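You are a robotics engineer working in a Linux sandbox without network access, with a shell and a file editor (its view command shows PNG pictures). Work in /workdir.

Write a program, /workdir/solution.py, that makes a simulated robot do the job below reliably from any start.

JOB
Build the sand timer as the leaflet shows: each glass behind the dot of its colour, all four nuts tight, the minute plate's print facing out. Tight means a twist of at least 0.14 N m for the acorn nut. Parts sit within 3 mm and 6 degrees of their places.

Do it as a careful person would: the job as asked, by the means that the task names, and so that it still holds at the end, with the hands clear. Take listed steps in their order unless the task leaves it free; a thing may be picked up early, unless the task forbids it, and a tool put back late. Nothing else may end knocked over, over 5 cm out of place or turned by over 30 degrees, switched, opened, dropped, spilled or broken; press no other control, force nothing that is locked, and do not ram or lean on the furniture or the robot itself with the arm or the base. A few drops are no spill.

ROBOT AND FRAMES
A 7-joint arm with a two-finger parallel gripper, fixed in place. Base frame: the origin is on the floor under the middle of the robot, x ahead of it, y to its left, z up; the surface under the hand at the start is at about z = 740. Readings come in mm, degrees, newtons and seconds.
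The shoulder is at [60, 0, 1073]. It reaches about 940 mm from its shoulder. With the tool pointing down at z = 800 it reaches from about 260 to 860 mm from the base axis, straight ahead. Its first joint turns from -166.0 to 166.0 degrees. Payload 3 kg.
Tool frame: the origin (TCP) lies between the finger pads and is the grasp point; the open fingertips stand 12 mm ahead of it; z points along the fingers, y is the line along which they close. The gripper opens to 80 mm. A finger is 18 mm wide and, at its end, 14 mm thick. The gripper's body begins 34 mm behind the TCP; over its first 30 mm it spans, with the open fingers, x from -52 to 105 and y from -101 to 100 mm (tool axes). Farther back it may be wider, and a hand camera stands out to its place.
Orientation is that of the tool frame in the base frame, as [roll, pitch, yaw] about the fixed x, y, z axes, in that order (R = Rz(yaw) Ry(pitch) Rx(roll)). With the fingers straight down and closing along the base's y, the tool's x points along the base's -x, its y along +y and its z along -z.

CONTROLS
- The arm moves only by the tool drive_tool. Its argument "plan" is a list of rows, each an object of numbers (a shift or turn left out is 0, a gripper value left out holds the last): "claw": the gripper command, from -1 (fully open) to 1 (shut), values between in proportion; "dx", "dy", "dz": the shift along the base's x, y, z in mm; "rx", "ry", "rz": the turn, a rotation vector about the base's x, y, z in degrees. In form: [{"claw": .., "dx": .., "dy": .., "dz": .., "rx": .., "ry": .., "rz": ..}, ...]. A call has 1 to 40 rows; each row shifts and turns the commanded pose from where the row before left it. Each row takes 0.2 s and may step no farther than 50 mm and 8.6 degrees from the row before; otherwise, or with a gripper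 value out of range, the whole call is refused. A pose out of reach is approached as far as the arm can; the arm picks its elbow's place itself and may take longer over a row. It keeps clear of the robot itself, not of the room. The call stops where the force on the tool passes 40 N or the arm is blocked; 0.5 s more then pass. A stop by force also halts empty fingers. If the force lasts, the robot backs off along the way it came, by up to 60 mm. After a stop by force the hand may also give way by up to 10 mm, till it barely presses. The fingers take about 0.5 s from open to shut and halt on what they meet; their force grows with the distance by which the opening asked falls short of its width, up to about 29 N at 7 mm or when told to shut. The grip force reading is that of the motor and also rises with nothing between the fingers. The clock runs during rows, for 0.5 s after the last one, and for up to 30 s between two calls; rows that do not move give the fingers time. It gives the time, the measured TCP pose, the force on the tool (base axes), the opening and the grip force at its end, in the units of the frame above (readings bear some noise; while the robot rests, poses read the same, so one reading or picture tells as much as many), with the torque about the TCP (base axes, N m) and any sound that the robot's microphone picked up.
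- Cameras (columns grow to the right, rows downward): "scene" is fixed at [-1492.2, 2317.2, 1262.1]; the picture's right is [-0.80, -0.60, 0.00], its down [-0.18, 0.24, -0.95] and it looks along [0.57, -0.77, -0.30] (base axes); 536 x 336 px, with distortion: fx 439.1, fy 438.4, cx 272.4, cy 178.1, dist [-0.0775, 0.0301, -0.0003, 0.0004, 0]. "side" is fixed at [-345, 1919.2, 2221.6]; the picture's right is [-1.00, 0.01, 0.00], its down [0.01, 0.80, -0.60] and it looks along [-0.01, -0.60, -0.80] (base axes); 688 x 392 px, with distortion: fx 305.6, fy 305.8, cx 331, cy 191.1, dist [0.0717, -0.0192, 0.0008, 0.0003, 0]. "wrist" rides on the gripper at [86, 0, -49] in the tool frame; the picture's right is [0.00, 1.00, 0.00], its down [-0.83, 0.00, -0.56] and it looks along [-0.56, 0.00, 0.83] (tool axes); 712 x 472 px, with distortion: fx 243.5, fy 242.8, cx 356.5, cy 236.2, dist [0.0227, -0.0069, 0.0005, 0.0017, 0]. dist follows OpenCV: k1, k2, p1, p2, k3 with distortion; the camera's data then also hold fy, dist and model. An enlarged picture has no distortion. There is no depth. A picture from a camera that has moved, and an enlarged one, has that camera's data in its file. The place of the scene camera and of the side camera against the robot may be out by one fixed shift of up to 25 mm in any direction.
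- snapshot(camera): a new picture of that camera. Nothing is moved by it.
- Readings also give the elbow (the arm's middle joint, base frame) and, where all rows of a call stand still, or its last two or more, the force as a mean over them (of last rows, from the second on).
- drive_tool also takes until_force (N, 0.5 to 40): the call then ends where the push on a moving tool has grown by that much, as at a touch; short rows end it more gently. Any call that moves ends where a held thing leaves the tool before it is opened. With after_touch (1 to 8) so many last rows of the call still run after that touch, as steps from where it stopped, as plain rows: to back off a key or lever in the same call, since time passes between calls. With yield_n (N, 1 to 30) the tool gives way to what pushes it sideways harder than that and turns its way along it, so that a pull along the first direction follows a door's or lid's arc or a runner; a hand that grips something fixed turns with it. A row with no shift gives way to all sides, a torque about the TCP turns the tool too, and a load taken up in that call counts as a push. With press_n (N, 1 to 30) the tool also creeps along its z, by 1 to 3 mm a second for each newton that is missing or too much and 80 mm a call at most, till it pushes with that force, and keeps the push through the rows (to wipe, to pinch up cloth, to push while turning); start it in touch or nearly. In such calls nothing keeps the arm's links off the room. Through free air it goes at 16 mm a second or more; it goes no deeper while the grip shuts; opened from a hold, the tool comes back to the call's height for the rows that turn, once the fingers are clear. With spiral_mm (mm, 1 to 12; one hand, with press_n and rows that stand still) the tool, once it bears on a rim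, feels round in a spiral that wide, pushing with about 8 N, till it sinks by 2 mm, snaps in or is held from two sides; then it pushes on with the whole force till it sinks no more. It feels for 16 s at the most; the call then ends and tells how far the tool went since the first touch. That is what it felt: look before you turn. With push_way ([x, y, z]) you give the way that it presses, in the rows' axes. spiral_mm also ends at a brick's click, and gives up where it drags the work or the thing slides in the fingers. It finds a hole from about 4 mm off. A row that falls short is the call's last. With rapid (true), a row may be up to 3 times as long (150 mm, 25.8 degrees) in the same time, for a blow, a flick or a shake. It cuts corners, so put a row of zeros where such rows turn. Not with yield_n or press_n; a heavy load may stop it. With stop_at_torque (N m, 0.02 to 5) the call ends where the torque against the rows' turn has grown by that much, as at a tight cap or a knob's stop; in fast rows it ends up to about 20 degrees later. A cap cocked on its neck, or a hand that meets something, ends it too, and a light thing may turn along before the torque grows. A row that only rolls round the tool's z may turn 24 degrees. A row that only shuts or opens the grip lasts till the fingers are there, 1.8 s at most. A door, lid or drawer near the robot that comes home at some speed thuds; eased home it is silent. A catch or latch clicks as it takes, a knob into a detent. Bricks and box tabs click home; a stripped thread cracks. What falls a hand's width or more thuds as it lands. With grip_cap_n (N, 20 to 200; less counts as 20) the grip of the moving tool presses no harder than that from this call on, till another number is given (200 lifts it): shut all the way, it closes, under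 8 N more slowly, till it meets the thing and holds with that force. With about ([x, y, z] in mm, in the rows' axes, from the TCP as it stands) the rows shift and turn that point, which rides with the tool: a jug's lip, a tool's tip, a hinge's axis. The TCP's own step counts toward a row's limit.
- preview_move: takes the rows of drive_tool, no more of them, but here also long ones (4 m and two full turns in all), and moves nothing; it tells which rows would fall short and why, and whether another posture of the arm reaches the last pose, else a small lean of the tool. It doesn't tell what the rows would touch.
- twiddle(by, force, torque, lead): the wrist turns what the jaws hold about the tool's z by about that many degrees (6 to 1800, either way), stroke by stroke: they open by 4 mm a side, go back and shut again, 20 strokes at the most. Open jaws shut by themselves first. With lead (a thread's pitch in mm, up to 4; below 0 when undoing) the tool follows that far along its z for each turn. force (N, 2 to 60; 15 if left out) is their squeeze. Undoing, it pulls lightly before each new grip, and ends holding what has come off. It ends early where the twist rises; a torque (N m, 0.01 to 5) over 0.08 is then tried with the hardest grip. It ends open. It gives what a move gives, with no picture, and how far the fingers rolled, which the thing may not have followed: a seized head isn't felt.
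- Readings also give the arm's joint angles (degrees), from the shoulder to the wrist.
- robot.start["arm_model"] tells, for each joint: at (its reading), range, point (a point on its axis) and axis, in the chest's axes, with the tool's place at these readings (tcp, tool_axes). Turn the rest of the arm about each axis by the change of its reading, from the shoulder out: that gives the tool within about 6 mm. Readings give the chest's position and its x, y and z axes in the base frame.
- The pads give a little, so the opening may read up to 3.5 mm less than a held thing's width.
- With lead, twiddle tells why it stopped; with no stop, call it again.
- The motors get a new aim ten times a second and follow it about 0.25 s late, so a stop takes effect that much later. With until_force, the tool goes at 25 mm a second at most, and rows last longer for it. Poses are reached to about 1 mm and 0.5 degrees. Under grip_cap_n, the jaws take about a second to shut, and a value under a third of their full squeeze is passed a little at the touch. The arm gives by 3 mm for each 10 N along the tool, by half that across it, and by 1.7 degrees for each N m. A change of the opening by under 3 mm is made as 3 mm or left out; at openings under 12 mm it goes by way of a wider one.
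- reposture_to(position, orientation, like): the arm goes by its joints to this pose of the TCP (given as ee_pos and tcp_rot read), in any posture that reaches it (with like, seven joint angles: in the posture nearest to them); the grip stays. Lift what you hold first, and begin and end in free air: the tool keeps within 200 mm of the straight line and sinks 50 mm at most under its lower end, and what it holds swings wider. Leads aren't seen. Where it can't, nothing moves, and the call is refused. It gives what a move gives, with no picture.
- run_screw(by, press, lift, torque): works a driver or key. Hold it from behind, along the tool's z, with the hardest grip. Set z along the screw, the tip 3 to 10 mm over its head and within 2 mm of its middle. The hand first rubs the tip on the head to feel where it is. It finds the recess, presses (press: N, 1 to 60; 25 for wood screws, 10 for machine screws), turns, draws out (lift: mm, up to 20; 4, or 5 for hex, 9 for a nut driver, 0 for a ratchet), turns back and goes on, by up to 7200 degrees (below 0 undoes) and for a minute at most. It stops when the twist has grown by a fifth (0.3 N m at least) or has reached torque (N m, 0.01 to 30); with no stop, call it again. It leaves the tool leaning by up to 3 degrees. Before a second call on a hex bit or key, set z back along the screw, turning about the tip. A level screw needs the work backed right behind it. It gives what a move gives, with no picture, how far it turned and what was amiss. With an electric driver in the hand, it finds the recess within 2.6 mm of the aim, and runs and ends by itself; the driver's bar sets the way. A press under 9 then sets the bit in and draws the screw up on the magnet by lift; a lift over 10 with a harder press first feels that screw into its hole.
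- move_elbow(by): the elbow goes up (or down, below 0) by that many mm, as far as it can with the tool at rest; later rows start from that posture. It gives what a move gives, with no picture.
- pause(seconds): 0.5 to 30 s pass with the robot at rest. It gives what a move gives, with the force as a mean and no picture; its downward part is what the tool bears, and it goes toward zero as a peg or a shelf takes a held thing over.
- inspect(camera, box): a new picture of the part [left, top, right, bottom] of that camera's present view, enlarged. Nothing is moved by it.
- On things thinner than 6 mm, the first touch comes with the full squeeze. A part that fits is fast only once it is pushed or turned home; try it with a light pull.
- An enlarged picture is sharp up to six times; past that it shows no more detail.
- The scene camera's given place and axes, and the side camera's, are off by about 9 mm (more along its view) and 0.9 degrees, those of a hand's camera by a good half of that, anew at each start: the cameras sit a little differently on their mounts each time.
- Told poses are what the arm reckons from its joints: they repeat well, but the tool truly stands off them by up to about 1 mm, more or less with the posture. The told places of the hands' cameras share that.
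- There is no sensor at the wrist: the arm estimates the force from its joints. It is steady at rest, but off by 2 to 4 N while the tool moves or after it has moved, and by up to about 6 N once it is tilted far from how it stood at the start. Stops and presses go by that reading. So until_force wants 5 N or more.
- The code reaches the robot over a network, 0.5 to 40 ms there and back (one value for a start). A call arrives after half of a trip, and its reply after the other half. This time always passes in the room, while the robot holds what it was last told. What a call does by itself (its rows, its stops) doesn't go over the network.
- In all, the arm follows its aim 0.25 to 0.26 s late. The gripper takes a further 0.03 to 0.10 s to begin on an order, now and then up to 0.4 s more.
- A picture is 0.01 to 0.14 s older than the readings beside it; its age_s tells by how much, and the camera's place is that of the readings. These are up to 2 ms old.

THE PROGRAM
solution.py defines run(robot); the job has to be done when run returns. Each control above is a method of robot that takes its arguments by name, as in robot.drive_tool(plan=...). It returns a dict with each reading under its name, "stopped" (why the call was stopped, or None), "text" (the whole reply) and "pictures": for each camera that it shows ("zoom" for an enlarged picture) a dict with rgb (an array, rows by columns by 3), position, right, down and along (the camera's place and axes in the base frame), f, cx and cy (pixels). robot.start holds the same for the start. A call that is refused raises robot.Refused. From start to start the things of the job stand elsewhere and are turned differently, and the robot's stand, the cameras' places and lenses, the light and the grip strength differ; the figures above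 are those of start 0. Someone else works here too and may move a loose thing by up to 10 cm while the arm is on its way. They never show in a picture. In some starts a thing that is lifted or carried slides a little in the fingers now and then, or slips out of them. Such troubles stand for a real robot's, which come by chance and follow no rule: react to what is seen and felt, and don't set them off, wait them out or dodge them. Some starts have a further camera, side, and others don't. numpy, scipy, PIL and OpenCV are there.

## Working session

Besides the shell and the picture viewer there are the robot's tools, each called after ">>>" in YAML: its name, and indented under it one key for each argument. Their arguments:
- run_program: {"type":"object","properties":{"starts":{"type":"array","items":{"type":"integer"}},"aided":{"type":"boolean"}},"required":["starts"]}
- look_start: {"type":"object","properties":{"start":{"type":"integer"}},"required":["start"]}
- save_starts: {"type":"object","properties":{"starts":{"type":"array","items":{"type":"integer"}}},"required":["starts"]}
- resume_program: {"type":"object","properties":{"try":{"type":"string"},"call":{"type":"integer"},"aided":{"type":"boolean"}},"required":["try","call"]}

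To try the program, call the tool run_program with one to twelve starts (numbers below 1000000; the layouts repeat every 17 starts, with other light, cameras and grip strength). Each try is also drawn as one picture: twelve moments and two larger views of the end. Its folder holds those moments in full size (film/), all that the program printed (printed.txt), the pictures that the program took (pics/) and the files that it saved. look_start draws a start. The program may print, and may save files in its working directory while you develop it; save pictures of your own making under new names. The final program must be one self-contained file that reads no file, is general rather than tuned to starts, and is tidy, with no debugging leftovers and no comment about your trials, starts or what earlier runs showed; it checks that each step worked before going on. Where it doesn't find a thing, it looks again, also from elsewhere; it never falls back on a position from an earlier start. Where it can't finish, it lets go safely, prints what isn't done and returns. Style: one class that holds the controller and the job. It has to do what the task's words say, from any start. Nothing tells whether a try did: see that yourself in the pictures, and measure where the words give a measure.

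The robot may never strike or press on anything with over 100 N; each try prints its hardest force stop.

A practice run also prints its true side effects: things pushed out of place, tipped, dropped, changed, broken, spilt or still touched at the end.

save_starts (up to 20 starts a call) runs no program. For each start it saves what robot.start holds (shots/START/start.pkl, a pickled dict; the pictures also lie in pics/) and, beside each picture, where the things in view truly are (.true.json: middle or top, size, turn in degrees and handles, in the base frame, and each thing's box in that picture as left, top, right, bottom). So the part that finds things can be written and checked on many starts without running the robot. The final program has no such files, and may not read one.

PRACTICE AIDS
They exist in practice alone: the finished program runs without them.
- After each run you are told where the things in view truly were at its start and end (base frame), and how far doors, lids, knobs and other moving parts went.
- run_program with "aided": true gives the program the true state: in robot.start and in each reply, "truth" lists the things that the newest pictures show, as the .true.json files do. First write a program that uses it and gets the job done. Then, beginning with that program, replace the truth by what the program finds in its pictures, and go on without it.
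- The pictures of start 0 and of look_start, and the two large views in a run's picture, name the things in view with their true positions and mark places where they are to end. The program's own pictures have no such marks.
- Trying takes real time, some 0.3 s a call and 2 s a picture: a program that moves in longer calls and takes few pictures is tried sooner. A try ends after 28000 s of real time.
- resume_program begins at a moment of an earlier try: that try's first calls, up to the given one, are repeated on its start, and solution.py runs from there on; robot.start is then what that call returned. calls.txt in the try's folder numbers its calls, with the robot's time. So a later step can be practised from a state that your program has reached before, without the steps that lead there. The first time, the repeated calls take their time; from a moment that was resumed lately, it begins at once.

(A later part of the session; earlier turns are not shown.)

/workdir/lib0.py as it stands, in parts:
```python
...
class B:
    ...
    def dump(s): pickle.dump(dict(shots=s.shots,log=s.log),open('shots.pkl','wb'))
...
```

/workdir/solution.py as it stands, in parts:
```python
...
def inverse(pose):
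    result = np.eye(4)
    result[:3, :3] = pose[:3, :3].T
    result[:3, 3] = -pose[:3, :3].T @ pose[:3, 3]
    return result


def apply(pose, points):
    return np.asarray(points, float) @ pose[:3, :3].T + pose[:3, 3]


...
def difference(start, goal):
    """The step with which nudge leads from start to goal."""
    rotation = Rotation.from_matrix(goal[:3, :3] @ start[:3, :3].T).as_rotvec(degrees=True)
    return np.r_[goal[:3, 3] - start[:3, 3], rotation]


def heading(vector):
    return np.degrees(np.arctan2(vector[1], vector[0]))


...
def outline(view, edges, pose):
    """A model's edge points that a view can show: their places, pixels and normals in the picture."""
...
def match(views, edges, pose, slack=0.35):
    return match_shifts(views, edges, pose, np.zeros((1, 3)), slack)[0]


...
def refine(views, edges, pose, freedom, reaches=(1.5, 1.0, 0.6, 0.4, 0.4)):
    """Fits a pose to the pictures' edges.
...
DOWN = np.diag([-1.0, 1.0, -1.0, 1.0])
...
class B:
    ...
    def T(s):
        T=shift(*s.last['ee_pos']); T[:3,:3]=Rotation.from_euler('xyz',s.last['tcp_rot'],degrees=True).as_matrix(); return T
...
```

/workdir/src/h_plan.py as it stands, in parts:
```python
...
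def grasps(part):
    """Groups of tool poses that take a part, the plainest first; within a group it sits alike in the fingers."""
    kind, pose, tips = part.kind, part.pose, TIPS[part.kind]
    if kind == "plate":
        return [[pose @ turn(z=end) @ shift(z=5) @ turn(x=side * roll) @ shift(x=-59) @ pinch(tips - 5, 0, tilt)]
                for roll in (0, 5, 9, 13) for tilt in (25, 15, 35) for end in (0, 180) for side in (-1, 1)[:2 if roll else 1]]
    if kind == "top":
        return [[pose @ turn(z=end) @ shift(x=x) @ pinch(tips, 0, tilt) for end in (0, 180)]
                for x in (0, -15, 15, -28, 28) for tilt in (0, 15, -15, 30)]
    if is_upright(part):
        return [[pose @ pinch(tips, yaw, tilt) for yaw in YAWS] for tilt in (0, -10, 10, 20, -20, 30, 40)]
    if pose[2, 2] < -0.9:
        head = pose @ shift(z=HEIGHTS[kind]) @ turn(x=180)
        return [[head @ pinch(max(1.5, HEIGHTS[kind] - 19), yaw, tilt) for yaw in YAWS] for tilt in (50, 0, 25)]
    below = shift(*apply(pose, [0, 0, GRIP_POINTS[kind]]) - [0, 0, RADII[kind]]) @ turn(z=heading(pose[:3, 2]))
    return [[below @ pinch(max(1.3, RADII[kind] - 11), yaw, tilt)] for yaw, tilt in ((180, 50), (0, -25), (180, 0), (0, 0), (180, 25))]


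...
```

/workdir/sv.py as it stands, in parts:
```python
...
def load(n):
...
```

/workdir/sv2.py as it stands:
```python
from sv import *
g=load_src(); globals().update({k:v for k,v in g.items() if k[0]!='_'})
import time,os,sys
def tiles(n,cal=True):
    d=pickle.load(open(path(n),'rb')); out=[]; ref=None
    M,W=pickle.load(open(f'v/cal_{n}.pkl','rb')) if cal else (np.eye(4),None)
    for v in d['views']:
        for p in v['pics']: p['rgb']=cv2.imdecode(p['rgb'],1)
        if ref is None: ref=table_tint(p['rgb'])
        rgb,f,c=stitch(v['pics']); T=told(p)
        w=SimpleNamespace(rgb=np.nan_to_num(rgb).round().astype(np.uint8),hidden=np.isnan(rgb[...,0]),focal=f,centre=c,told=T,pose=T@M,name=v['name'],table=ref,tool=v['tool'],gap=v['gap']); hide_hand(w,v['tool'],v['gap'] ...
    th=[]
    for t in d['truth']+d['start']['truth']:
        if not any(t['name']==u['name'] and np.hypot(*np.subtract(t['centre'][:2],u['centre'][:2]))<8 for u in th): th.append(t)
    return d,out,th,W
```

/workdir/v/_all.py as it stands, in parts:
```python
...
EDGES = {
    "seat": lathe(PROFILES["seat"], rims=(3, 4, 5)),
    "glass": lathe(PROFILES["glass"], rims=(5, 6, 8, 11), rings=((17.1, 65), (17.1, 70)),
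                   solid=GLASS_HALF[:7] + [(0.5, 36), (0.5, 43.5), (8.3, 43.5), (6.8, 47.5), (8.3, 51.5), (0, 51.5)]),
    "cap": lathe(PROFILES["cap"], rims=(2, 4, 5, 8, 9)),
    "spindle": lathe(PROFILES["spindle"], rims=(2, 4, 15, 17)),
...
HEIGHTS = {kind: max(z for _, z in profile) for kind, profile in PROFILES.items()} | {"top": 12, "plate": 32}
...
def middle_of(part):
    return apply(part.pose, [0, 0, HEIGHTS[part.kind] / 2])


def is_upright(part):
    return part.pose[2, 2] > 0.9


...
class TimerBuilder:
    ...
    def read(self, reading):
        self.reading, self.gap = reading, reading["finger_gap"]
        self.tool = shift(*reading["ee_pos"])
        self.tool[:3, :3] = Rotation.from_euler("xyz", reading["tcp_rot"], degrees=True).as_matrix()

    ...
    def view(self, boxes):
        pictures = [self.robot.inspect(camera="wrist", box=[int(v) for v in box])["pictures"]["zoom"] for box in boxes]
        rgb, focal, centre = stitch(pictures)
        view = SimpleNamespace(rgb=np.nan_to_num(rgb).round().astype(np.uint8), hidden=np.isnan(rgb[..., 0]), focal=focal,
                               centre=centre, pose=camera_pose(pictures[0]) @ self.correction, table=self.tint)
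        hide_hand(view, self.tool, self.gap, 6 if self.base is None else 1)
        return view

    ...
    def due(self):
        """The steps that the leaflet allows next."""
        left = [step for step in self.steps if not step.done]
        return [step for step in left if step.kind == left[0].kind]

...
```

```bash
cd /workdir; cat src/i_job.py
```

```text
# ---------------------------------------------------------------- the job

TABLE = 740.0
NUT_TORQUE, NUT_PITCH, NUT_START = 0.2, 1.0, 5.6
# The leaflet's steps: the kind of part, its colour, its foot's place on the base, and how far it slides in.
STEPS = ([("seat", "wood", (x, 0, 14), 8) for x in POCKETS]
         + [("glass", None, (x, 0, 19.5), 14.5) for x in POCKETS]
         + [("cap", "steel", (x, 0, 102.5), 12) for x in POCKETS]
         + [("spindle", "wood", (x, y, DECK), ROD_TIP - DECK) for x, y in RODS]
         + [("top", "walnut", (0, 0, 118), 19)]
         + [("nut", "yellow", (x, y, 130), 1.5) for x, y in RODS]
         + [("plate", "ivory", (0, SLOT_Y, DECK - SLOT_DEPTH), 7)])
TRIAL_OFFSETS = (0, 0), (0, 0), (1.3, 0), (-1.3, 0), (0, 1.3), (0, -1.3)
TILES = [(x, y, x + 360, y + 240) for x in (0, 352) for y in (0, 232)]


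def camera_pose(picture):
    pose = shift(*picture["position"])
    pose[:3, :3] = Rotation.from_matrix(np.c_[picture["right"], picture["down"], picture["along"]]).as_matrix()
    return pose


def rows_between(start, goal, step):
    change = difference(start, goal)
    count = int(np.ceil(max(np.linalg.norm(change[:3]) / step, np.linalg.norm(change[3:]) / 8, 1e-6)))
    return [dict(zip(("dx", "dy", "dz", "rx", "ry", "rz"), (change / count).tolist()))] * count


class TimerBuilder:
    """Controls the arm and its camera, keeps track of the table, and works through the leaflet.

    A step that goes wrong raises RuntimeError; the hand then backs out and the job goes on from what is known.
    """

    def __init__(self, robot):
        self.robot, self.arm = robot, read_arm(robot.start)
        self.read(robot.start)
        self.aim, self.exit_height = self.tool, None
        picture = robot.start["pictures"]["wrist"]
        self.focal, self.centre = picture["f"], np.array([picture["cx"], picture["cy"]])
        self.size, self.tint = np.array(picture["rgb"].shape[1::-1]), table_tint(picture["rgb"])
        self.mount, self.correction = inverse(self.tool) @ camera_pose(picture), np.eye(4)
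        self.table, self.bearing = TABLE, None
        self.base = self.leaflet = self.held = self.walls = self.area = self.fixtures = None
        self.surveyed, self.loose, self.pegs = False, [], []
        self.steps = [SimpleNamespace(kind=kind, colour=colour, pose=shift(*place), entry=entry, placed=False, done=False)
                      for kind, colour, place, entry in STEPS]

    # -------- moving

    def read(self, reading):
        self.reading, self.gap = reading, reading["finger_gap"]
        self.tool = shift(*reading["ee_pos"])
        self.tool[:3, :3] = Rotation.from_euler("xyz", reading["tcp_rot"], degrees=True).as_matrix()

    def command(self, control, goal, **arguments):
        """Runs a control that is to end at a goal, and tells whether it got there."""
        self.read(control(**arguments))
        self.aim = self.tool if self.reading["stopped"] or goal is None else goal
        if self.held and self.gap < 1:
            kind, self.held, self.surveyed = self.held.kind, None, False
            raise RuntimeError(f"the {kind} has slipped out of the fingers")
        return not self.reading["stopped"]

    def drive(self, rows, goal, **options):
        for first in range(0, len(rows), 40):
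            if not self.command(self.robot.drive_tool, goal, plan=rows[first:first + 40], **options):
                return False
        return True

    def move(self, *goals, step=45, gap=None):
        """Goes through free air to each goal in turn, in straight lines."""
        rows = [] if gap is None else [{"claw": 1 - gap / 40}]
        for start, goal in zip((self.aim,) + goals, goals):
            rows += rows_between(start, goal, step) + [{"dx": 0}]
        if not self.drive(rows, goals[-1]):
            raise RuntimeError(f"a move was stopped: {self.reading['stopped']}")

    def feel(self, goal, step=1.5, force=6):
        """Goes toward a goal till the tool touches something, and tells whether it did."""
        return not self.drive(rows_between(self.aim, goal, step), goal, until_force=force)

    def grip(self, gap):
        self.drive([{"claw": 1 - gap / 40}], self.aim)

    def fly(self, goal, splits=2):
        """Swings the arm from one high pose to another."""
        joints = postures(self.arm, [goal])[0][0]
        turns = Rotation.from_matrix(goal[:3, :3]).as_euler("xyz", degrees=True)
        try:
            if not self.command(self.robot.reposture_to, goal, position=goal[:3, 3].tolist(),
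                                orientation=turns.tolist(), like=joints.tolist()):
                raise RuntimeError(f"a swing was stopped: {self.reading['stopped']}")
        except self.robot.Refused:
            if not splits:
                raise
            halfway = forward(self.arm, (joints[None] + self.reading["joint angles"]) / 2)[0][0]
            self.fly(gate_of(self.arm, self.table, halfway), splits - 1)
            self.fly(goal, splits - 1)

    def enter(self, way, gap=None):
        """Goes by a way's gate to the pose straight over its end."""
        self.leave()
        self.fly(way.gate)
        self.exit_height = way.lifted[2, 3]
        self.move(way.lifted, gap=gap)

    def leave(self):
        """Backs straight up out of the work, and on to its gate."""
        if self.exit_height is not None:
            lifted = shift(z=max(0, self.exit_height - self.aim[2, 3])) @ self.aim
            self.move(lifted, gate_of(self.arm, self.table, lifted))
            self.exit_height = None

    # -------- looking

    def view(self, boxes):
        pictures = [self.robot.inspect(camera="wrist", box=[int(v) for v in box])["pictures"]["zoom"] for box in boxes]
        rgb, focal, centre = stitch(pictures)
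        view = SimpleNamespace(rgb=np.nan_to_num(rgb).round().astype(np.uint8), hidden=np.isnan(rgb[..., 0]), focal=focal,
                               centre=centre, pose=camera_pose(pictures[0]) @ self.correction, table=self.tint)
        hide_hand(view, self.tool, self.gap, 6 if self.base is None else 1)
        return view

    def look(self, points, margin):
        """An enlarged view of some points and what lies within a margin of them."""
        camera = SimpleNamespace(pose=self.tool @ self.mount @ self.correction, focal=self.focal, centre=self.centre)
        pixels = np.clip(project(camera, points[:, None] + margin * np.r_[np.eye(3), -np.eye(3)])[0].reshape(-1, 2), 0, self.size)
        half = np.clip((np.ptp(pixels, axis=0) / self.size).max(), 1 / 6, 1) * self.size / 2
        middle = np.clip((pixels.min(0) + pixels.max(0)) / 2, half, self.size - half)
        return self.view([(*middle - half, *middle + half)])

    def hide_held(self, view):
        if self.held:
            hide(view, [apply(self.tool @ self.held.hold, solid) for solid in SOLIDS[self.held.kind]])
        return view

    def tour(self, stations, look):
        """What look gives at each of some high tool poses that is in reach."""
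        self.leave()
        views = []
        for station, reached in zip(stations, postures(self.arm, stations)[1]):
            if reached:
                self.fly(station)
                self.move(station)
                views.append(self.hide_held(look()))
        return views

    def panorama(self, near, far):
        """Views of the table from stations at some angles to its middle, near the robot and far from it."""
        stations = ([turn(z=self.bearing + a) @ shift(420, 0, self.table + 310) @ pointing(180) for a in near]
                    + [turn(z=self.bearing + a) @ shift(660, 0, self.table + 260) @ pointing(0, 30) for a in far])
        return self.tour(stations, lambda: self.view(TILES))

    def face_table(self):
        """Finds the heading in which the table lies."""
        views = [self.view([(0, 0, *self.size)])]
        for _ in range(2):
            places = cell_points(np.argwhere(seen_through(views, self.table))[:, ::-1])
            places = places[np.linalg.norm(places, axis=1) < 560]
            self.bearing = heading(unit(places).mean(0) if len(places) else self.tool[:2, 3])
            views += self.panorama([0], [])

    def calibrate_on_base(self, views):
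        """Finds the base, and by it how the camera truly sits on the hand; the views are set right to suit."""
        base, colours = find_base(views, self.table)
        if base is None:
            raise RuntimeError("the base was not found")
        stations = [shift(*base[:2, 3], self.table + z) @ pointing(heading(base[:3, 3]) + yaw, tilt) @ shift(x=back)
                    for yaw, tilt, z, back in ((0, 25, 260, 0), (75, 10, 200, 20), (180, 0, 250, 70), (250, 15, 210, 10))]
        close = self.tour(stations, lambda: self.look(apply(base, BASE_CLOUD[BASE_CLOUD[:, 2] == DECK]), 8))
        correction, base, misfit = calibrate(close + crop(views, base[:3, 3] + [0, 0, 50], 135, 6), base)
        if misfit > 2:
            raise RuntimeError("the views of the base do not agree")
        self.correction, self.base, self.table = correction, base, base[2, 3]
        for view in views:
            view.pose = view.pose @ correction
        for step, colour in zip([step for step in self.steps if step.kind == "glass"], colours):
            step.colour = colour

    def survey(self):
        """Looks over the whole table for the parts still wanted, and again from elsewhere if some are missing."""
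        self.leave()
        if not self.held:
            self.grip(0)
        if self.bearing is None:
            self.face_table()
        play = np.random.uniform(-6, 6) if self.area is not None else 0
        views = self.panorama(np.array([-30, 0, 30]) + play, np.array([27, 0, -24]) + play)
        if self.base is None:
            self.calibrate_on_base(views)
        else:
            self.find_base_again(views)
        if not self.take_stock(views):
            self.take_stock(views + self.panorama([-15, 15], [40, 13, -12]))
        self.surveyed = True

    def take_stock(self, views):
        """Maps the table from some views, and tells whether all parts were found."""
        bare = seen_through(views, self.table + 3)
        outline = find_table(bare)
        self.walls, self.area = find_walls(outline), morph(cells_within(outline), cv2.MORPH_ERODE, 15)
        leaflet = find_leaflet(views, self.table, self.area & ~bare)
        self.leaflet = self.leaflet if leaflet is None else leaflet
        if self.leaflet is not None:
            self.area &= ~cells_within(apply(self.leaflet, corners((-215, 215), (-3, 300), (0,))))
        area = self.area & ~cells_within(apply(self.base, BASE_CLOUD))
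        wanted = [(step.kind, step.colour) for step in self.steps if not step.placed]
        if self.held:
            wanted.remove((self.held.kind, self.held.colour))
        self.loose = find_parts(views, self.table, area, wanted)
        self.pegs += [apply(part.pose, PEG_CLOUD) for part in self.loose
                      if part.kind == "spindle" and is_upright(part) and part.pose[2, 3] > self.table + 4]
        self.fixtures = find_fixtures(area & ~bare, self.loose, self.table)
        return len(self.loose) == len(wanted) and self.leaflet is not None

    def fit_base(self, views, guess, reach):
        """The base's pose within reach of a guess and its match, leaving out what the fitted parts hide."""
        views = [SimpleNamespace(**vars(view)) for view in views]
        for view in views:
            hide(view, [apply(guess @ step.pose, solid) for step in self.steps if step.placed for solid in SOLIDS[step.kind]])
        guesses = [search(views, base_edges, guess @ turn(z=a), grid_shifts(reach, 1.5), 1.5) for a in (0, -2, 2, -4, 4)]
        pose = refine(views, base_edges, max(guesses, key=lambda entry: entry[1])[0], LEVEL, (2, 1.5, 1, 0.6, 0.4, 0.4))
        return pose, match(views, base_edges, pose, 0.5)

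    def find_base_again(self, views):
        for guess in (self.base, None):
            guess = find_base(views, self.table)[0] if guess is None else guess
            if guess is not None:
                pose, score = self.fit_base(crop(views, guess[:3, 3], 135), guess, 12)
                if score > 0.55:
                    self.base = pose
                    return
        raise RuntimeError("the base was not found again")

    def sight_base(self, reach):
        """Sets the base's pose right from where the hand is."""
        view = self.hide_held(self.look(apply(self.base, BASE_CLOUD[BASE_CLOUD[:, 2] == DECK]), reach))
        pose, score = self.fit_base([view], self.base, reach)
        if score < 0.5:
            self.surveyed = False
            raise RuntimeError("the base is not where it was")
        self.base = pose

    def sight(self, part, reach):
        """Sets a loose part's pose right from where the hand is."""
        found = relocate(self.look(apply(part.pose, CLOUDS[part.kind]), reach + 8), part, reach, self.table)
        if found.score < 0.5:
            self.surveyed = False
            raise RuntimeError(f"the {part.kind} is not where it was")
        part.pose = found.pose

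    def sight_held(self):
        """Sets right how the held part sits in the fingers, where it has slid or swung."""
        kind, hold, edges = self.held.kind, self.held.hold, EDGES[self.held.kind]
        views = [self.look(apply(self.tool @ hold, CLOUDS[kind]), 10)]
        across, closing, along = self.tool[:3, :3].T
        freedom = np.array([[*across, 0, 0, 0], [*along, 0, 0, 0], [0, 0, 0, *closing], [*closing / 3, 0, 0, 0]])
        kept = match(views, edges, refine(views, edges, self.tool @ hold, freedom / 20, (0.8, 0.5)), 0.5)
        swings = [self.tool @ shift(z=PAD) @ turn(y=a) @ shift(z=-PAD) @ hold for a in range(-24, 25, 3)]
        guesses = [search(views, edges, pose, grid_shifts(12, 1.5, np.array([across, along])), 1.5) for pose in swings]
        guesses.sort(key=lambda entry: -entry[1])
        poses = [refine(views, edges, pose, freedom) for pose, _ in guesses[:3]]
        pose = max(poses, key=lambda pose: match(views, edges, pose, 0.5))
        if match(views, edges, pose, 0.5) > kept + 0.15:
            self.held.hold = inverse(self.tool) @ pose

    # -------- planning

    def scene(self, without=(), timer=True):
        """What the hand has to keep clear of."""
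        clouds = [self.fixtures, *self.pegs] + [apply(part.pose, CLOUDS[part.kind]) for part in self.loose
                                                if all(part is not other for other in without)]
        if self.leaflet is not None:
            clouds.append(apply(self.leaflet, LEAFLET_CLOUD))
        if timer:
            clouds.append(apply(self.base, BASE_CLOUD))
            clouds += [apply(self.base @ step.pose, CLOUDS[step.kind]) for step in self.steps if step.placed]
        points = np.vstack(clouds)
        return SimpleNamespace(points=points, tree=KDTree(points), walls=self.walls, table=self.table, area=self.area)

    def due(self):
        """The steps that the leaflet allows next."""
        left = [step for step in self.steps if not step.done]
        return [step for step in left if step.kind == left[0].kind]

    def steps_for(self, part):
        return [step for step in self.due() if (step.kind, step.colour) == (part.kind, part.colour)]

    def goals(self, part, hold):
        """The poses on the base to which a part may be brought next, given how it is held."""
        steps = self.steps_for(part)
        if part.kind == "plate":
            end = np.sign(inverse(hold)[0, 3])
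            lean = shift(0, SLOT_Y, DECK) @ turn(x=2) @ shift(0, -SLOT_Y, -DECK)
            return [self.base @ lean @ plate_in_slot(end, out, 4) for out in (36, 44, 50) if steps and self.push_way(end, out)]
        if part.kind == "nut":
            squared = np.abs(apply(hold, [[0, 0, 0], [0, 0, 28]]) - [[0, 0, 14], [0, 0, -14]]).max() < 2
            return [self.base @ shift(z=NUT_START) @ step.pose @ turn(z=a) for step in steps for a in YAWS if squared]
        return [self.base @ step.pose @ turn(z=a) for step in steps for a in ((0, 180) if part.kind == "top" else YAWS)]

    def push_way(self, end, out):
        """The way to where a finger can push the plate home from so far out."""
        scene = self.scene()
        homes, starts = (self.base @ np.array(push_poses(end, end * x)) for x in (SLOT_END - 3, SLOT_END + out + 8))
        merits = comfort(self.arm, scene, homes, 80)
        return route(self.arm, scene, starts[merits > merits.max() - 4], 80, FINGER[0])

    def plan_fitting(self, part, without=()):
        return transfer(self.arm, self.scene([part, *without]), part, lambda hold: self.goals(part, hold))

    def plan_moving(self, part, without=()):
        """A way to take a part so that it can be left upright on a free spot, or at least nearer to upright."""
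        scene = self.scene([part, *without])
        for poses in rests(self.arm, scene, part.kind):
            plan = transfer(self.arm, scene, part, lambda hold: poses)
            if plan or is_upright(part):
                return plan
        return None

    def wanted(self):
        return sorted(filter(self.steps_for, self.loose), key=lambda part: np.linalg.norm(part.pose[:2, 3]))

    def plan_next(self, without=()):
        """A way to take a part that is due: for its place on the base, or else for a spot from where it can go there."""
        plans = [self.plan_fitting(part, without) for part in self.wanted() if is_upright(part)]
        if any(plans):
            return max(filter(None, plans), key=lambda plan: plan.merit)
        for part in self.wanted():
            spots = free_spots(self.arm, self.scene([part, *without]), 45) if part.kind != "plate" else []
            if spots and self.plan_fitting(SimpleNamespace(**{**vars(part), "pose": shift(*spots[0])}), [part, *without]):
                plan = self.plan_moving(part, without)
                if plan:
                    return plan
        return None

    def plan_clearing(self):
        """A way to take a loose part that blocks the next step."""
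        places = [self.base[:3, 3]] + [part.pose[:3, 3] for part in self.wanted()]
        others = [part for part in self.loose if part.kind != "plate" and not self.steps_for(part)]
        others.sort(key=lambda part: np.linalg.norm(places - part.pose[:3, 3], axis=1).min())
        if others and self.plan_next(others):
            needed = list(others)
            for part in reversed(others):
                fewer = [other for other in needed if other is not part]
                needed = fewer if self.plan_next(fewer) else needed
            return next(filter(None, map(self.plan_moving, needed)), None)
        return None

    def plan_shifting(self):
        """The least shift of the timer over the table that makes good room for the next step."""
        start, scene, best = self.base, self.scene(timer=False), (-np.inf, None)
        body = [corners((-105, 105), (-70, 46), (0, 160))]
        least = min(10, room(scene, start[None], body)[0] - 1)
        for distance in (30, 48, 70, 100, 140):
            if best[0] > -16 - 0.1 * distance:
                break
            for a in range(0, 360, 30):
                goal = shift(*apply(turn(z=a), [distance, 0, 0])) @ start
                if room(scene, np.array(between(start, goal, 12)), body).min() > least:
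                    self.base = goal
                    plan = self.carrying_way(start) and self.plan_next()
                    self.base = start
                    if plan and plan.merit - 0.1 * distance > best[0]:
                        best = plan.merit - 0.1 * distance, goal
        return best[1]

    def carrying_way(self, other):
        """The way to a grip on the top's waist that the arm can keep while the timer shifts to another pose."""
        grips = np.array([pose for group in grasps(SimpleNamespace(kind="top", pose=shift(z=118)))[:3] for pose in group])
        grips = grips[postures(self.arm, other @ grips)[1]]
        return route(self.arm, self.scene(), self.base @ grips, opening("top"), FINGER[0])

    # -------- handling

    def take(self, way):
        """Picks a loose part up, looking at it twice on the way down."""
        part = way.part
        grasp = inverse(part.pose) @ way.pose
        self.enter(way, opening(part.kind))
        self.sight(part, 12)
        self.move(shift(z=22) @ part.pose @ grasp)
        self.sight(part, 4)
        self.move(shift(z=14) @ part.pose @ grasp, step=10)
        if self.feel(part.pose @ grasp, 3, 7) and self.tool[2, 3] > (part.pose @ grasp)[2, 3] + 2.5:
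            self.surveyed = False
            raise RuntimeError(f"the hand met something over the {part.kind}")
        self.grip(0)
        if not max(1, WIDTHS[part.kind] - 3.5) < self.gap < WIDTHS[part.kind] + 1.5:
            self.grip(opening(part.kind))
            self.surveyed = False
            raise RuntimeError(f"the fingers missed the {part.kind}")
        part.hold, self.held = hold_of(part, self.tool), part
        self.loose = [other for other in self.loose if other is not part]
        self.move(shift(z=45 if part.kind == "spindle" else 20) @ self.aim, step=12)
        self.leave()

    def release(self):
        part, self.held = self.held, None
        self.grip(WIDTHS[part.kind] + 10)
        self.move(shift(z=30) @ self.aim, step=15)

    def set_down(self):
        """Leaves the held part on a free spot, upright if the hold allows."""
        part, scene = self.held, self.scene()
        self.sight_held()
        way = next(filter(None, (route_to(self.arm, scene, part.kind, part.hold, poses)
                                 for poses in rests(self.arm, scene, part.kind))), None)
        if not way:
            raise RuntimeError(f"there is no room to set the {part.kind} down")
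        self.enter(way)
        self.move(shift(z=25) @ way.pose)
        self.feel(shift(z=5) @ way.pose, 4) or self.feel(shift(z=-4) @ way.pose)
        if self.tool[2, 3] > way.pose[2, 3] + 5:
            self.surveyed = False
            raise RuntimeError(f"the {part.kind} met something over its spot")
        part.pose = self.tool @ part.hold
        part.pose = come_to_rest(part, self.table)
        self.release()
        self.loose.append(part)

    def install(self, way):
        """Lowers the held part into its place by touch, and lets go only once it has gone in."""
        part = self.held
        goal = inverse(self.base) @ way.pose @ part.hold
        step = min(self.steps_for(part), key=lambda step: np.linalg.norm(step.pose[:3, 3] - goal[:3, 3]))
        self.enter(way)
        self.sight_base(12)
        self.sight_held()
        for x, y in TRIAL_OFFSETS:
            self.move(shift(z=step.entry + 10) @ self.placing(goal))
            self.sight_base(3)
            self.sight_held()
            target = self.placing(goal @ shift(x, y))
            self.move(shift(z=step.entry + 4) @ target, step=4)
            if step.entry > 30:
                touched = self.feel(shift(z=step.entry - 8) @ target) or self.feel(shift(z=8) @ target, 5, 8)
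            else:
                touched = False
            touched = touched or self.feel(shift(z=-4) @ target, force=8 if part.kind == "top" else 6)
            if touched and abs(self.tool[2, 3] - target[2, 3]) < 2.5:
                break
            self.move(shift(z=target[2, 3] + step.entry + 10 - self.aim[2, 3]) @ self.aim, step=10)
        else:
            raise RuntimeError(f"the {part.kind} does not go in")
        step.placed = True
        if part.kind == "nut":
            self.held = None
            self.screw()
            self.move(shift(z=30) @ self.aim, step=15)
        else:
            self.release()
        self.finish(step)

    def placing(self, goal):
        """The tool's pose that puts the held part at a pose on the base, provided that the hand has room there."""
        target = self.base @ goal @ inverse(self.held.hold)
        if not np.isfinite(comfort(self.arm, self.scene(), [target], self.gap)[0]) or not self.goals(self.held, self.held.hold):
            raise RuntimeError(f"the {self.held.kind} can no longer go in this way")
        return target

    def screw(self):
        """Turns the nut between the fingers down till the twist has twice risen to what is asked."""
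        stops = 0
        for _ in range(7):
            self.command(self.robot.twiddle, None, by=1800, force=15, torque=NUT_TORQUE, lead=NUT_PITCH)
            reason = self.reading["stopped"] or ""
            stops = stops + 1 if "torque asked" in reason or "too hard" in reason else 0
            if stops == 2:
                return
            if self.tool[2, 3] < self.table + 142.5:
                break
        raise RuntimeError("a nut does not come tight")

    def finish(self, step):
        """Checks by eye that a part sits in its place."""
        step.done = True

    def shift_timer(self, goal):
        """Takes the timer by its top's waist and moves it, barely lifted, to another pose on the table."""
        way = self.carrying_way(goal)
        grasp = inverse(self.base) @ way.pose
        self.enter(way, opening("top"))
        self.sight_base(12)
        self.move(shift(z=16) @ self.base @ grasp)
        self.feel(self.base @ grasp, 3, 7)
        self.grip(0)
        try:
            if abs(self.gap - WIDTHS["top"]) > 3:
                raise RuntimeError("the fingers missed the timer's top")
            self.move(shift(z=5) @ self.aim, shift(z=5) @ goal @ grasp, goal @ grasp, step=6)
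        finally:
            self.base = shift(*(self.tool @ inverse(grasp))[:2, 3] - self.base[:2, 3]) @ self.base
            self.grip(opening("top"))
        self.move(shift(z=45) @ self.aim)
        self.sight_base(12)

    # -------- the job

    def advance(self):
        """Does the one thing that brings the job on from its present state."""
        self.leave()
        if not self.surveyed:
            self.survey()
        unfinished = [step for step in self.steps if step.placed and not step.done]
        if self.held:
            way = route_to(self.arm, self.scene(), self.held.kind, self.held.hold, self.goals(self.held, self.held.hold))
            self.install(way) if way else self.set_down()
        elif unfinished:
            self.finish(unfinished[0])
        elif not self.wanted():
            self.surveyed = False
            raise RuntimeError(f"no {self.due()[0].kind} was found")
        else:
            plan = self.plan_next() or self.plan_clearing()
            goal = self.plan_shifting() if not plan and self.due()[0].kind in ("nut", "plate") else None
            if plan:
                self.take(plan)
            elif goal is not None:
                self.shift_timer(goal)
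            else:
                self.surveyed = False
                raise RuntimeError(f"there is no way to fit a {self.due()[0].kind}")

    def run(self):
        moves = troubles = 0
        while self.due() and moves < 24 and troubles < 7:
            done = sum(step.done for step in self.steps)
            try:
                self.advance()
            except (RuntimeError, self.robot.Refused) as trouble:
                troubles += 1
                print(f"Trouble: {trouble}")
            moves += 1
            if sum(step.done for step in self.steps) > done:
                moves = troubles = 0
        self.leave()
        left = [step.kind for step in self.steps if not step.done]
        print(f"Not done: {', '.join(left)}." if left else "The sand timer is built.")


def run(robot):
    TimerBuilder(robot).run()
```

```bash
cd /workdir; cat dev.py; echo ------; cat t18.py; echo ------; cat mont.py; echo -----; cat exp_common.py; ls runs | tail -20; ls runs/015* | head -40; df -h . | tail -1
```

```text
import pickle,glob,numpy as np,cv2
def load_src(*names):
    g={}
    src=''.join(open(f).read() for f in sorted(glob.glob('/workdir/src/*.py')) if not names or f.split('/')[-1][0] in names)
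    open('/workdir/v/_all.py','w').write(src)
    exec(compile(src,'/workdir/v/_all.py','exec'),g); return g
def told(pic):
    T=np.eye(4); M=np.c_[pic['right'],pic['down'],pic['along']]; u,_,v=np.linalg.svd(M); T[:3,:3]=u@v; T[:3,3]=pic['position']; return T
from types import SimpleNamespace
def mkview(pic,M=np.eye(4)):
    T=told(pic)
    return SimpleNamespace(rgb=pic['rgb'],focal=pic['f'],centre=np.array([pic['cx'],pic['cy']]),told=T,pose=T@M,hidden=np.zeros(pic['rgb'].shape[:2],bool))
def overlay(g,view,edges,pose,s=1,im=None,col=(0,255,255)):
    if im is None: im=cv2.resize(view.rgb[...,::-1].copy(),None,fx=s,fy=s,interpolation=cv2.INTER_CUBIC)
    P,px,n=g['outline'](view,edges,pose)
    if len(px):
        d=g['edge_distance'](view,px,n)
        for p,e in zip(px,d):
            cv2.circle(im,tuple(np.round(((p+.5)*s-.5)*16).astype(int)),16 if s>=1 else 8,col if e<=1.5 else (255,0,255),-1,cv2.LINE_AA,4)
    return im
def tile(ims,cols,out):
    h=max(i.shape[0] for i in ims); w=max(i.shape[1] for i in ims)
    ims=[np.pad(i,((0,h-i.shape[0]),(0,w-i.shape[1]),(0,0))) for i in ims]
    while len(ims)%cols: ims.append(ims[0]*0)
    cv2.imwrite(out,np.vstack([np.hstack(ims[i:i+cols]) for i in range(0,len(ims),cols)]))
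------
# dry run of the planning
from sv2 import *
np.set_printoptions(legacy='1.25',suppress=True,precision=1)
def desc(r): return '%+d/%.0f'%(round(np.degrees(np.arcsin(r.pose[2,0]))),r.merit)
class Dry(TimerBuilder):
    def __init__(s,n):
        d=pickle.load(open(path(n),'rb')); s.arm=read_arm(d['start']); s.robot=SimpleNamespace(Refused=KeyError)
        P,T,L,W,area,low=pickle.load(open(f'v/parts_{n}.pkl','rb')); s.table=W[2,3]; s.base=W; s.leaflet=L; s.loose=P; s.walls=find_walls(T); s.area=area
        s.fixtures=find_fixtures(area&low,P,s.table); s.pegs=[apply(p.pose,PEG_CLOUD) for p in P if p.kind=='spindle']; s.held=None; s.surveyed=True; s.out=[]
        s.steps=[SimpleNamespace(kind=k,colour=c,pose=shift(*p),entry=e,placed=False,done=False) for k,c,p,e in STEPS]
        for st,c in zip(s.steps[3:6],SANDS): st.colour=c
    def leave(s): pass
    def survey(s): raise SystemError
    def take(s,w):
        p=w.part; p.hold=hold_of(p,w.pose); s.held=p; s.loose=[o for o in s.loose if o is not p]; s.out.append(p.kind[:2]+desc(w)+('r%.0f'%np.degrees(np.arcsin(w.pose[2,1])) if p.kind=='plate' else ''))
    def install(s,w):
        goal=inverse(s.base)@w.pose@s.held.hold; st=min(s.steps_for(s.held),key=lambda st:np.linalg.norm(st.pose[:3,3]-goal[:3,3])); st.placed=st.done=True; s.held=None
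        if st.kind=='plate': s.out.append('x%.0f %s'%(goal[0,3],desc(w)))
    def set_down(s):
        p=s.held; sc=s.scene(); w=next(filter(None,(route_to(s.arm,sc,p.kind,p.hold,q) for q in rests(s.arm,sc,p.kind))))
        p.pose=w.pose@p.hold; p.pose=come_to_rest(p,s.table); s.loose.append(p); s.held=None; s.out[-1]='['+s.out[-1]+('^' if is_upright(p) else '_')+']'
    def shift_timer(s,g):
        s.out.append('SHIFT%s'%np.round((g-s.base)[:2,3])); s.base=g
if __name__=='__main__':
  for n in map(int,sys.argv[1:]):
    s=Dry(n); t=time.time()
    try: s.run()
    except SystemError: pass
    print(n,'%.0fs'%(time.time()-t),' '.join(s.out),flush=True)
------
import sys,cv2,numpy as np
# usage: mont.py out cols w [r] files...
out=sys.argv[1]; cols=int(sys.argv[2]); w=int(sys.argv[3]); fs=sys.argv[4:]
rot=fs[0]=='r'
if rot: fs=fs[1:]
ims=[]
for f in fs:
    im=cv2.imread(f)
    if rot: im=im[::-1,::-1]
    im=cv2.resize(im,(w,int(w*im.shape[0]/im.shape[1])),interpolation=cv2.INTER_CUBIC if w>im.shape[1] else cv2.INTER_AREA)
    cv2.putText(im,f.split('/')[-1][:-4],(3,12),0,0.45,(0,0,255),1); ims.append(im)
h=max(i.shape[0] for i in ims)
ims=[np.pad(i,((0,h-i.shape[0]),(0,0),(0,0))) for i in ims]
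while len(ims)%cols: ims.append(ims[0]*0)
cv2.imwrite(out,np.vstack([np.hstack(ims[i:i+cols]) for i in range(0,len(ims),cols)]))
-----
import pickle,time
W=shift(589.52,-66.96,740)@turn(z=169.15)
class B:
    def __init__(s,robot):
        s.r=robot; s.last=robot.start; s.aim=s.T; s.shots=[]
        s.start=pickle.load(open('/workdir/shots/0/start.pkl','rb')) if 'arm_model' not in robot.start else robot.start
        s.arm=read_arm(s.start)
    @property
    def T(s):
        T=shift(*s.last['ee_pos']); T[:3,:3]=Rotation.from_euler('xyz',s.last['tcp_rot'],degrees=True).as_matrix(); return T
    def show(s,tag=''):
        l=s.last; print(tag,'t',l['time'],'inW',np.round(apply(inverse(W),l['ee_pos']),1),'err',np.round(difference(s.aim,s.T),1),'F',l['ft_force'],'M',l['moment'],'gap',l['finger_gap'],l['grasp_force'],(l['stopped'] or '')[:40],[x for x in l['text'].split('\n') if x.split(':')[0] not in ('time','ee_pos','tcp_rot','ft_force','moment','finger_gap','grasp_force','joint angles','elbow','chest position','chest axes','mean force') and not x.startswith(('joints allow','stopped in','stops so'))])
    def go(s,T,gap=None,step=45,still=0,tag=None,**kw):
        d=difference(s.aim,T)
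        n=int(max(1,np.ceil(np.linalg.norm(d[:3])/step),np.ceil(np.linalg.norm(d[3:])/8)))
        row=dict(zip(['dx','dy','dz','rx','ry','rz'],[float(v) for v in d/n]))
        if gap is not None: row['claw']=1-gap/40
        s.last=s.r.drive_tool(plan=[row]*n+[{'dx':0}]*still,**kw)
        s.aim=T
        if tag or s.last['stopped']: s.show(tag or 'STOP')
        if s.last['stopped']: s.aim=s.T
    def fly(s,T):
        q,ok=postures(s.arm,[T]); assert ok[0],q
        s.last=s.r.reposture_to(position=T[:3,3].tolist(),orientation=Rotation.from_matrix(T[:3,:3]).as_euler('xyz',degrees=True).tolist(),like=q[0].tolist()); s.aim=T
        if s.last['stopped']: s.show('FLY')
    def grip(s,gap,tag='grip',**kw):
        s.last=s.r.drive_tool(plan=[{'claw':1-gap/40}],**kw); tag and s.show(tag)
    def zoom(s,P,h,name,asp=1.5):
        c=s.T@shift(86,0,-49); c[:3,:3]=c[:3,:3]@np.array([[0,1,0],[-.827,0,-.562],[-.562,0,.827]]).T
        u,v=project(SimpleNamespace(pose=c,focal=243.5,centre=np.array([356.5,236.2])),np.array(P,float))[0]; H,W=472,712
        u=np.clip(u,asp*h,W-asp*h); v=np.clip(v,h,H-h)
        r=s.r.inspect(camera='wrist',box=[int(u-asp*h),int(v-h),int(u+asp*h),int(v+h)])
        s.shots.append(dict(name=name,pic=r['pictures']['zoom'],T=s.T,gap=s.last['finger_gap'])); pickle.dump(s.shots,open('shots.pkl','wb'))
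    def pick(s,G,gap,name,up=70,lift=None,**kw):
        hi=shift(z=max(940-G[2,3],up))@G
        s.fly(hi); s.go(shift(z=30)@G,gap=gap); s.go(G,step=15,still=1,tag='at'); s.grip(0,**kw); s.zoom(G[:3,3]-[0,0,10],70,name+'_grip'); s.go(shift(z=25)@G,step=12); s.go(hi if lift is None else shift(z=lift)@G,still=1,tag='lifted'); s.zoom(s.T[:3,3]-[0,0,10],70,name+'_held')
    def trial(s,G,offs,above,tag,press=2,force=6):
        for o in offs:
            H=nudge(G,np.r_[W[:3,:3]@o,0,0,0])
            s.go(shift(z=above)@H,still=1); e=difference(s.T,s.aim)
            s.go(shift(z=-press)@H,step=1.5,until_force=force,tag='%s %s pre-err %s'%(tag,o,np.round(e,1)))
            s.go(shift(z=above)@H,step=10)
def tilted(x,y,z,yaw,tilt):
    # tilt>0: box low (hand leans to the box side); yaw = heading of tool x
    return shift(x,y,z)@turn(z=yaw+180)@DOWN@turn(y=tilt)
def put(b,P,gap,name,above=25,hi=130,press=4,out=70,force=6):
    b.fly(shift(z=hi)@P); b.go(shift(z=above)@P,still=1); b.go(shift(z=above-8)@P,step=3,still=1,tag=name+' over')
    b.go(shift(z=-press)@P,step=1.5,until_force=force,tag=name+' down')
    if gap: b.grip(gap); b.go(shift(z=out)@P); b.zoom(P[:3,3]-[0,0,15],80,name+'_in')
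013_start2
013_start3
013_start4
013_start5
013_start6
013_start7
013_start8
013_start9
014_start12
014_start13
014_start14
014_start15
014_start16
014_start19
014_start22
014_start26
015_start0
015_start17
015_start34
015_start51
runs/015_start0:
calls.txt
film
film.png
pics
printed.txt
solution.py

runs/015_start17:
calls.txt
film
film.png
pics
printed.txt
solution.py

runs/015_start34:
calls.txt
film
film.png
pics
printed.txt
solution.py

runs/015_start51:
calls.txt
film
film.png
pics
printed.txt
solution.py
/dev/vda        252G  2.5G   79G   3% /
```

View /workdir/start0/pics/000_wrist.png

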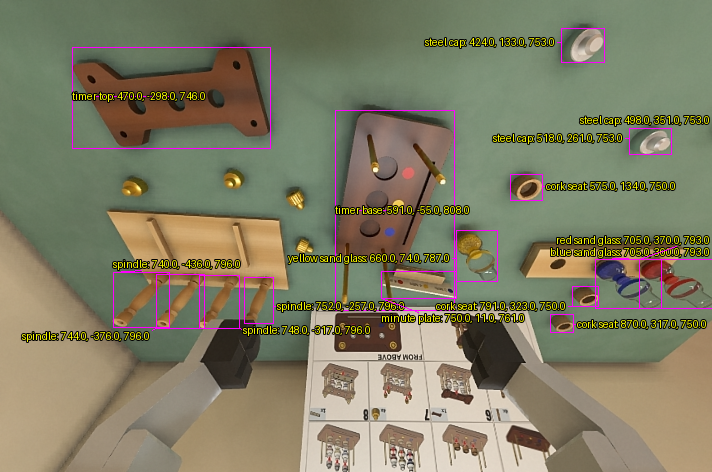

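```bash
cd /workdir; head -12 runs/015_start0/calls.txt; tail -3 runs/015_start0/calls.txt; tail -30 runs/015_start51/printed.txt | cut -c1-220; python -c "
import json;d=json.load(open('shots/0/pics/000_wrist.true.json'));print(json.dumps(d)[:1500])" 2>/dev/null || ls shots/0 shots/0/*
```

```text
1 1.2 s drive_tool
2 5.8 s reposture_to
3 7.2 s drive_tool
4 11.7 s drive_tool
5 12.8 s drive_tool
6 13.7 s drive_tool
7 18.3 s drive_tool
8 19.2 s drive_tool
9 20.1 s drive_tool
10 24.7 s drive_tool
11 25.6 s drive_tool
12 26.5 s drive_tool
135 270.3 s drive_tool
136 273.9 s drive_tool
137 274.8 s drive_tool
36 40 free [ 36.4  40.3 -95.8]
34 40 HIT [ 33.8  39.5 -51.2]
32 40 free [ 32.2  40.6 -95.9]
30 40 HIT [ 30.3  40.3 -91.2]
28 40 HIT [ 28.4  40.4 -89.4]
26 40 HIT [ 25.3  40.2 -88.3]
24 40 HIT [ 24.3  39.5 -87.6]
22 40 HIT [ 22.1  40.8 -86.3]
-36 -40 HIT [-36.1 -40.7 -45.4]
-34 -40 HIT [-33.7 -39.3 -45.4]
-32 -40 HIT [-31.7 -39.6 -45.4]
-30 -40 HIT [-30.7 -40.3 -45. ]
-28 -40 HIT [-27.8 -40.7 -45.6]
-26 -40 HIT [-25.5 -39.2 -86. ]
-24 -40 HIT [-23.8 -40.  -85.3]
-22 -40 HIT [-21.4 -39.8 -82.9]
{"time_s": 0.0, "things": [{"name": "timer base", "centre": [591.0, -55.0, 808.0], "size": [210.0, 116.0, 137.0], "yaw": 169.0, "tilt": 0, "foot_top_z": [740.0, 877.0], "box": [335, 110, 454, 310]}, {"name": "cork seat", "centre": [575.0, 134.0, 750.0], "size": [30.0, 30.0, 20.0], "yaw": 59.0, "tilt": 0, "foot_top_z": [740.0, 760.0], "box": [510, 174, 542, 200]}, {"name": "blue sand glass", "centre": [705.0, 300.0, 793.0], "size": [34.0, 34.0, 95.0], "yaw": 90.0, "tilt": 0, "foot_top_z": [746.0, 841.0], "box": [595, 259, 661, 308]}, {"name": "steel cap", "centre": [424.0, 133.0, 753.0], "size": [27.0, 27.0, 27.0], "yaw": -48.0, "tilt": 0, "foot_top_z": [740.0, 767.0], "box": [561, 28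, 604, 62]}, {"name": "cork seat", "centre": [870.0, 317.0, 750.0], "size": [30.0, 30.0, 20.0], "yaw": 102.0, "tilt": 0, "foot_top_z": [740.0, 760.0], "box": [550, 314, 573, 332]}, {"name": "yellow sand glass", "centre": [660.0, 74.0, 787.0], "size": [34.0, 34.0, 95.0], "yaw": 147.0, "tilt": 0, "foot_top_z": [740.0, 835.0], "box": [456, 230, 497, 281]}, {"name": "steel cap", "centre": [518.0, 261.0, 753.0], "size": [27.0, 27.0, 27.0], "yaw": -25.0, "tilt": 0, "foot_top_z": [740.0, 767.0], "box": [629, 128, 671, 154]}, {"name": "cork seat", "centre": [791.0, 323.0, 750.0], "size": [30.0, 30.0, 20.0], "yaw": 147.0, "tilt": 0, "foot_top_z": [740.0, 760.0], "box": [572, 286, 598, 306]}, {"name": "red sand glass", "centre": [705.0, 370.0, 793.0], "size": [34.0, 34.0, 95.0], "yaw": 90.0, "tilt": 0, "foo
```

```bash
cd /workdir; grep -c . runs/015_start0/calls.txt; awk '{print $4}' runs/014_start12/calls.txt | sort | uniq -c; cat runs/014_start12/calls.txt | head -20; ls runs/014_start12/pics | head -5; ls runs/014_start12; ls runs | head -30
```

```text
137
      1 drive_tool
     31 inspect
     12 pause
     12 reposture_to
      6 snapshot
1 1.1 s drive_tool
2 1.2 s inspect
3 3.2 s reposture_to
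4 4.2 s pause
5 4.2 s inspect
6 7.5 s reposture_to
7 8.5 s pause
8 8.6 s inspect
9 10.5 s reposture_to
10 11.5 s pause
11 11.5 s inspect
12 11.5 s inspect
13 11.6 s inspect
14 11.6 s inspect
15 11.7 s snapshot
16 13.4 s reposture_to
17 14.4 s pause
18 14.4 s inspect
19 14.4 s inspect
20 14.4 s inspect
000_scene.json
000_scene.png
000_side.json
000_side.png
000_wrist.json
calls.txt
film
film.png
pics
printed.txt
solution.py
survey.pkl
002_start0
003_start0
004_start0
005_start0
006_start0
007_start0
009_start0
009_start17
009_start34
009_start51
010_start0
011_start0
012_start0
013_start0
013_start1
013_start10
013_start11
013_start2
013_start3
013_start4
013_start5
013_start6
013_start7
013_start8
013_start9
014_start12
014_start13
014_start14
014_start15
014_start16
```

```bash
cd /workdir; sed -i 's/for tilt in (0, -10, 10, 20, -20, 30, 40)\]/for tilt in (0, -10, 10, 20, -20, 30, 40, 50)]/' src/h_plan.py; timeout 500 python t18.py 11
cat > devwrap.py <<'EOF'


# ================= development wrapper =================
import pickle, time, traceback, os, sys
np.set_printoptions(legacy='1.25', suppress=True, precision=1, linewidth=200)
LOG = open('log.txt', 'w')
class Proxy:
    def __init__(s, robot, n):
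        s._r = robot; s.n = n; s.start = robot.start; s.Refused = robot.Refused; s.t = robot.start['time']; s.truth = robot.start.get('truth')
    def __getattr__(s, name):
        f = getattr(s._r, name)
        def g(**kw):
            try: r = f(**kw)
            except s.Refused as e:
                log('REFUSED', name, str(e)[:200]); raise
            s.n += 1; s.t = r.get('time', s.t); s.truth = r.get('truth', s.truth)
            if name != 'inspect' and (r.get('stopped') or name == 'twiddle' or 'sound' in r['text']):
                log('  ', name, 'pos', r['ee_pos'], 'F', r['ft_force'], 'gap', r['finger_gap'], (r['stopped'] or '')[:70], [x[:90] for x in r['text'].split('\n') if 'sound' in x or 'roll' in x])
            return r
        return g
PX = None
def log(*a):
    print('%4d %6.1f' % (PX.n, PX.t), *a, file=LOG, flush=True)
def draw(view, items, name):
    s = 500 / view.rgb.shape[1]
    im = cv2.resize(view.rgb[..., ::-1].copy(), None, fx=s, fy=s, interpolation=cv2.INTER_AREA)
    for edges, pose, col in items:
        for p in outline(view, edges, pose)[1]:
            cv2.circle(im, tuple(np.round(((p + .5) * s - .5) * 16).astype(int)), 8, col, -1, cv2.LINE_AA, 4)
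    cv2.imwrite('o%04d_%s.jpg' % (PX.n, name), im, [cv2.IMWRITE_JPEG_QUALITY, 88])
def tiltof(T): return np.degrees(np.arcsin(np.clip([T[2, 0], T[2, 1]], -1, 1)))
def near_truth(kind, P):
    key = {'base': 'base', 'top': 'top'}.get(kind, kind)
    c = [t for t in (PX.truth or []) if key in t['name'] and 'centre' in t]
    if not c: return ''
    t = min(c, key=lambda t: np.linalg.norm(np.array(t['centre']) - P))
    return 'TRUE-est %s yaw %s tilt %s' % (np.array(t['centre']) - P, t.get('yaw'), t.get('tilt'))
class Dev(TimerBuilder):
    def look(s, *a, **k):
        s._v = v = super().look(*a, **k)
        if OPT.get('save'): pickle.dump(dict(view=v, tool=s.tool, gap=s.gap, base=s.base, held=s.held, steps=s.steps), open('v%04d.pkl' % PX.n, 'wb'))
        return v
    def fit_base(s, views, guess, reach):
        pose, score = super().fit_base(views, guess, reach)
        log('  base', 'score %.2f' % score, 'd', difference(guess, pose)[[0, 1, 5]], near_truth('base', apply(pose, [0, -12, 68.5])))
        if views: draw(views[0], [(base_edges, pose, (0, 255, 255))], 'base')
        return pose, score
    def sight(s, part, reach):
        p0 = part.pose
        try: return super().sight(part, reach)
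        finally:
            log('  sight', part.kind, 'match %.2f' % match([s._v], EDGES[part.kind], part.pose, 0.5), 'd', difference(p0, part.pose), near_truth(part.kind, middle_of(part)))
            draw(s._v, [(EDGES[part.kind], part.pose, (0, 255, 255))], 'sight_' + part.kind)
    def sight_held(s):
        h0 = s.held.hold; super().sight_held(); e = EDGES[s.held.kind]
        free = refine([s._v], e, s.tool @ s.held.hold, np.c_[s.tool[:3, :3].T, np.zeros((3, 3))])
        log('  held', s.held.kind, 'match %.2f -> %.2f' % (match([s._v], e, s.tool @ h0, 0.5), match([s._v], e, s.tool @ s.held.hold, 0.5)), 'd', difference(h0, s.held.hold),
            'free %.2f' % match([s._v], e, free, 0.5), difference(s.held.hold, inverse(s.tool) @ free)[:3], near_truth(s.held.kind, apply(s.tool @ s.held.hold, [0, 0, HEIGHTS[s.held.kind] / 2])))
        draw(s._v, [(e, s.tool @ s.held.hold, (0, 255, 255))], 'held_' + s.held.kind)
    def grip(s, gap):
        super().grip(gap); log('  grip', gap, '->', s.gap, s.reading['grasp_force'])
    def feel(s, goal, *a, **k):
        r = super().feel(goal, *a, **k); log('  feel', r, 'short by', difference(s.tool, goal)[:3], 'F', s.reading['ft_force']); return r
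    def take(s, way):
        log('TAKE', way.part.kind, way.part.colour, middle_of(way.part), 'upright' if is_upright(way.part) else 'LYING', 'tilt', tiltof(way.pose), 'merit %.0f' % way.merit)
        super().take(way)
    def install(s, way):
        log('INSTALL', s.held.kind, 'at', (inverse(s.base) @ way.pose @ s.held.hold)[:3, 3], 'tilt', tiltof(way.pose), 'merit %.0f' % way.merit); super().install(way)
    def set_down(s):
        log('SET DOWN', s.held.kind); super().set_down(); log('  at', middle_of(s.loose[-1]), is_upright(s.loose[-1]))
    def shift_timer(s, goal):
        log('SHIFT TIMER', (goal - s.base)[:2, 3]); super().shift_timer(goal)
    def screw(s, *a):
        if OPT.get('noscrew'): return s.grip(32)
        return super().screw(*a)
    def take_stock(s, views):
        r = super().take_stock(views)
        log('STOCK', r, 'base', s.base[:3, 3], '%.1f' % heading(s.base[:3, 0]), 'corr', difference(np.eye(4), s.correction), 'leaflet', s.leaflet is not None)
        for p in s.loose: log('     ', p.kind, p.colour, middle_of(p), '%.2f' % p.score, '' if is_upright(p) else 'LYING')
        return r
    def advance(s):
        pickle.dump({k: v for k, v in vars(s).items() if k not in ('robot', '_v', 'reading')}, open('ck%04d.pkl' % PX.n, 'wb'))
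        if OPT.get('until') and s.due()[0].kind == OPT['until']: raise SystemExit
        t = time.process_time()
        try: super().advance()
        except (RuntimeError, s.robot.Refused) as e:
            log('TROUBLE', e); s._tr = getattr(s, '_tr', 0) + 1
            if s._tr >= OPT.get('troubles', 99): print('Trouble:', e); raise SystemExit
            raise
        finally: log('-- cpu %.1f' % (time.process_time() - t))
def run(robot):
    global PX
    ck = OPT.get('resume')
    PX = Proxy(robot, int(ck[-8:-4]) if ck else 0)
    if ck:
        b = Dev.__new__(Dev); vars(b).update(pickle.load(open(ck, 'rb'))); b.robot = PX; b._tr = 0
        b.reading = robot.start
        if 'ee_pos' in robot.start: b.read(robot.start)
    else: b = Dev(PX)
    t0 = time.time()
    try:
        if 'experiment' in globals(): experiment(b)
        else: b.run()
    except SystemExit: pass
    except Exception: print(traceback.format_exc()[-900:]); log(traceback.format_exc())
    print('done %d/%d sim %.0f real %.0f cpu %.0f' % (sum(x.done for x in b.steps), len(b.steps), PX.t, time.time() - t0, time.process_time()))
EOF
cat > mk.sh <<'EOF'
#!/bin/bash
# usage: mk.sh "dict(...)" [experiment file]   |  mk.sh final
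cd /workdir
if [ "$1" = final ]; then cat src/*.py > solution.py; else { cat src/*.py; echo; echo "OPT = ${1:-dict()}"; cat devwrap.py; [ -n "$2" ] && cat $2; } > solution.py; fi
python -m py_compile solution.py && wc -l solution.py
EOF
chmod +x mk.sh; ./mk.sh "dict(troubles=3, save=True, until='top')"
```

```text
Trouble: there is no way to fit a cap
11 6s se+0/-9 se+10/-10 se+10/-10 gl+0/-0 gl+0/-3 gl+0/-3 ca+0/-5 ca-10/-6
1723 solution.py
```

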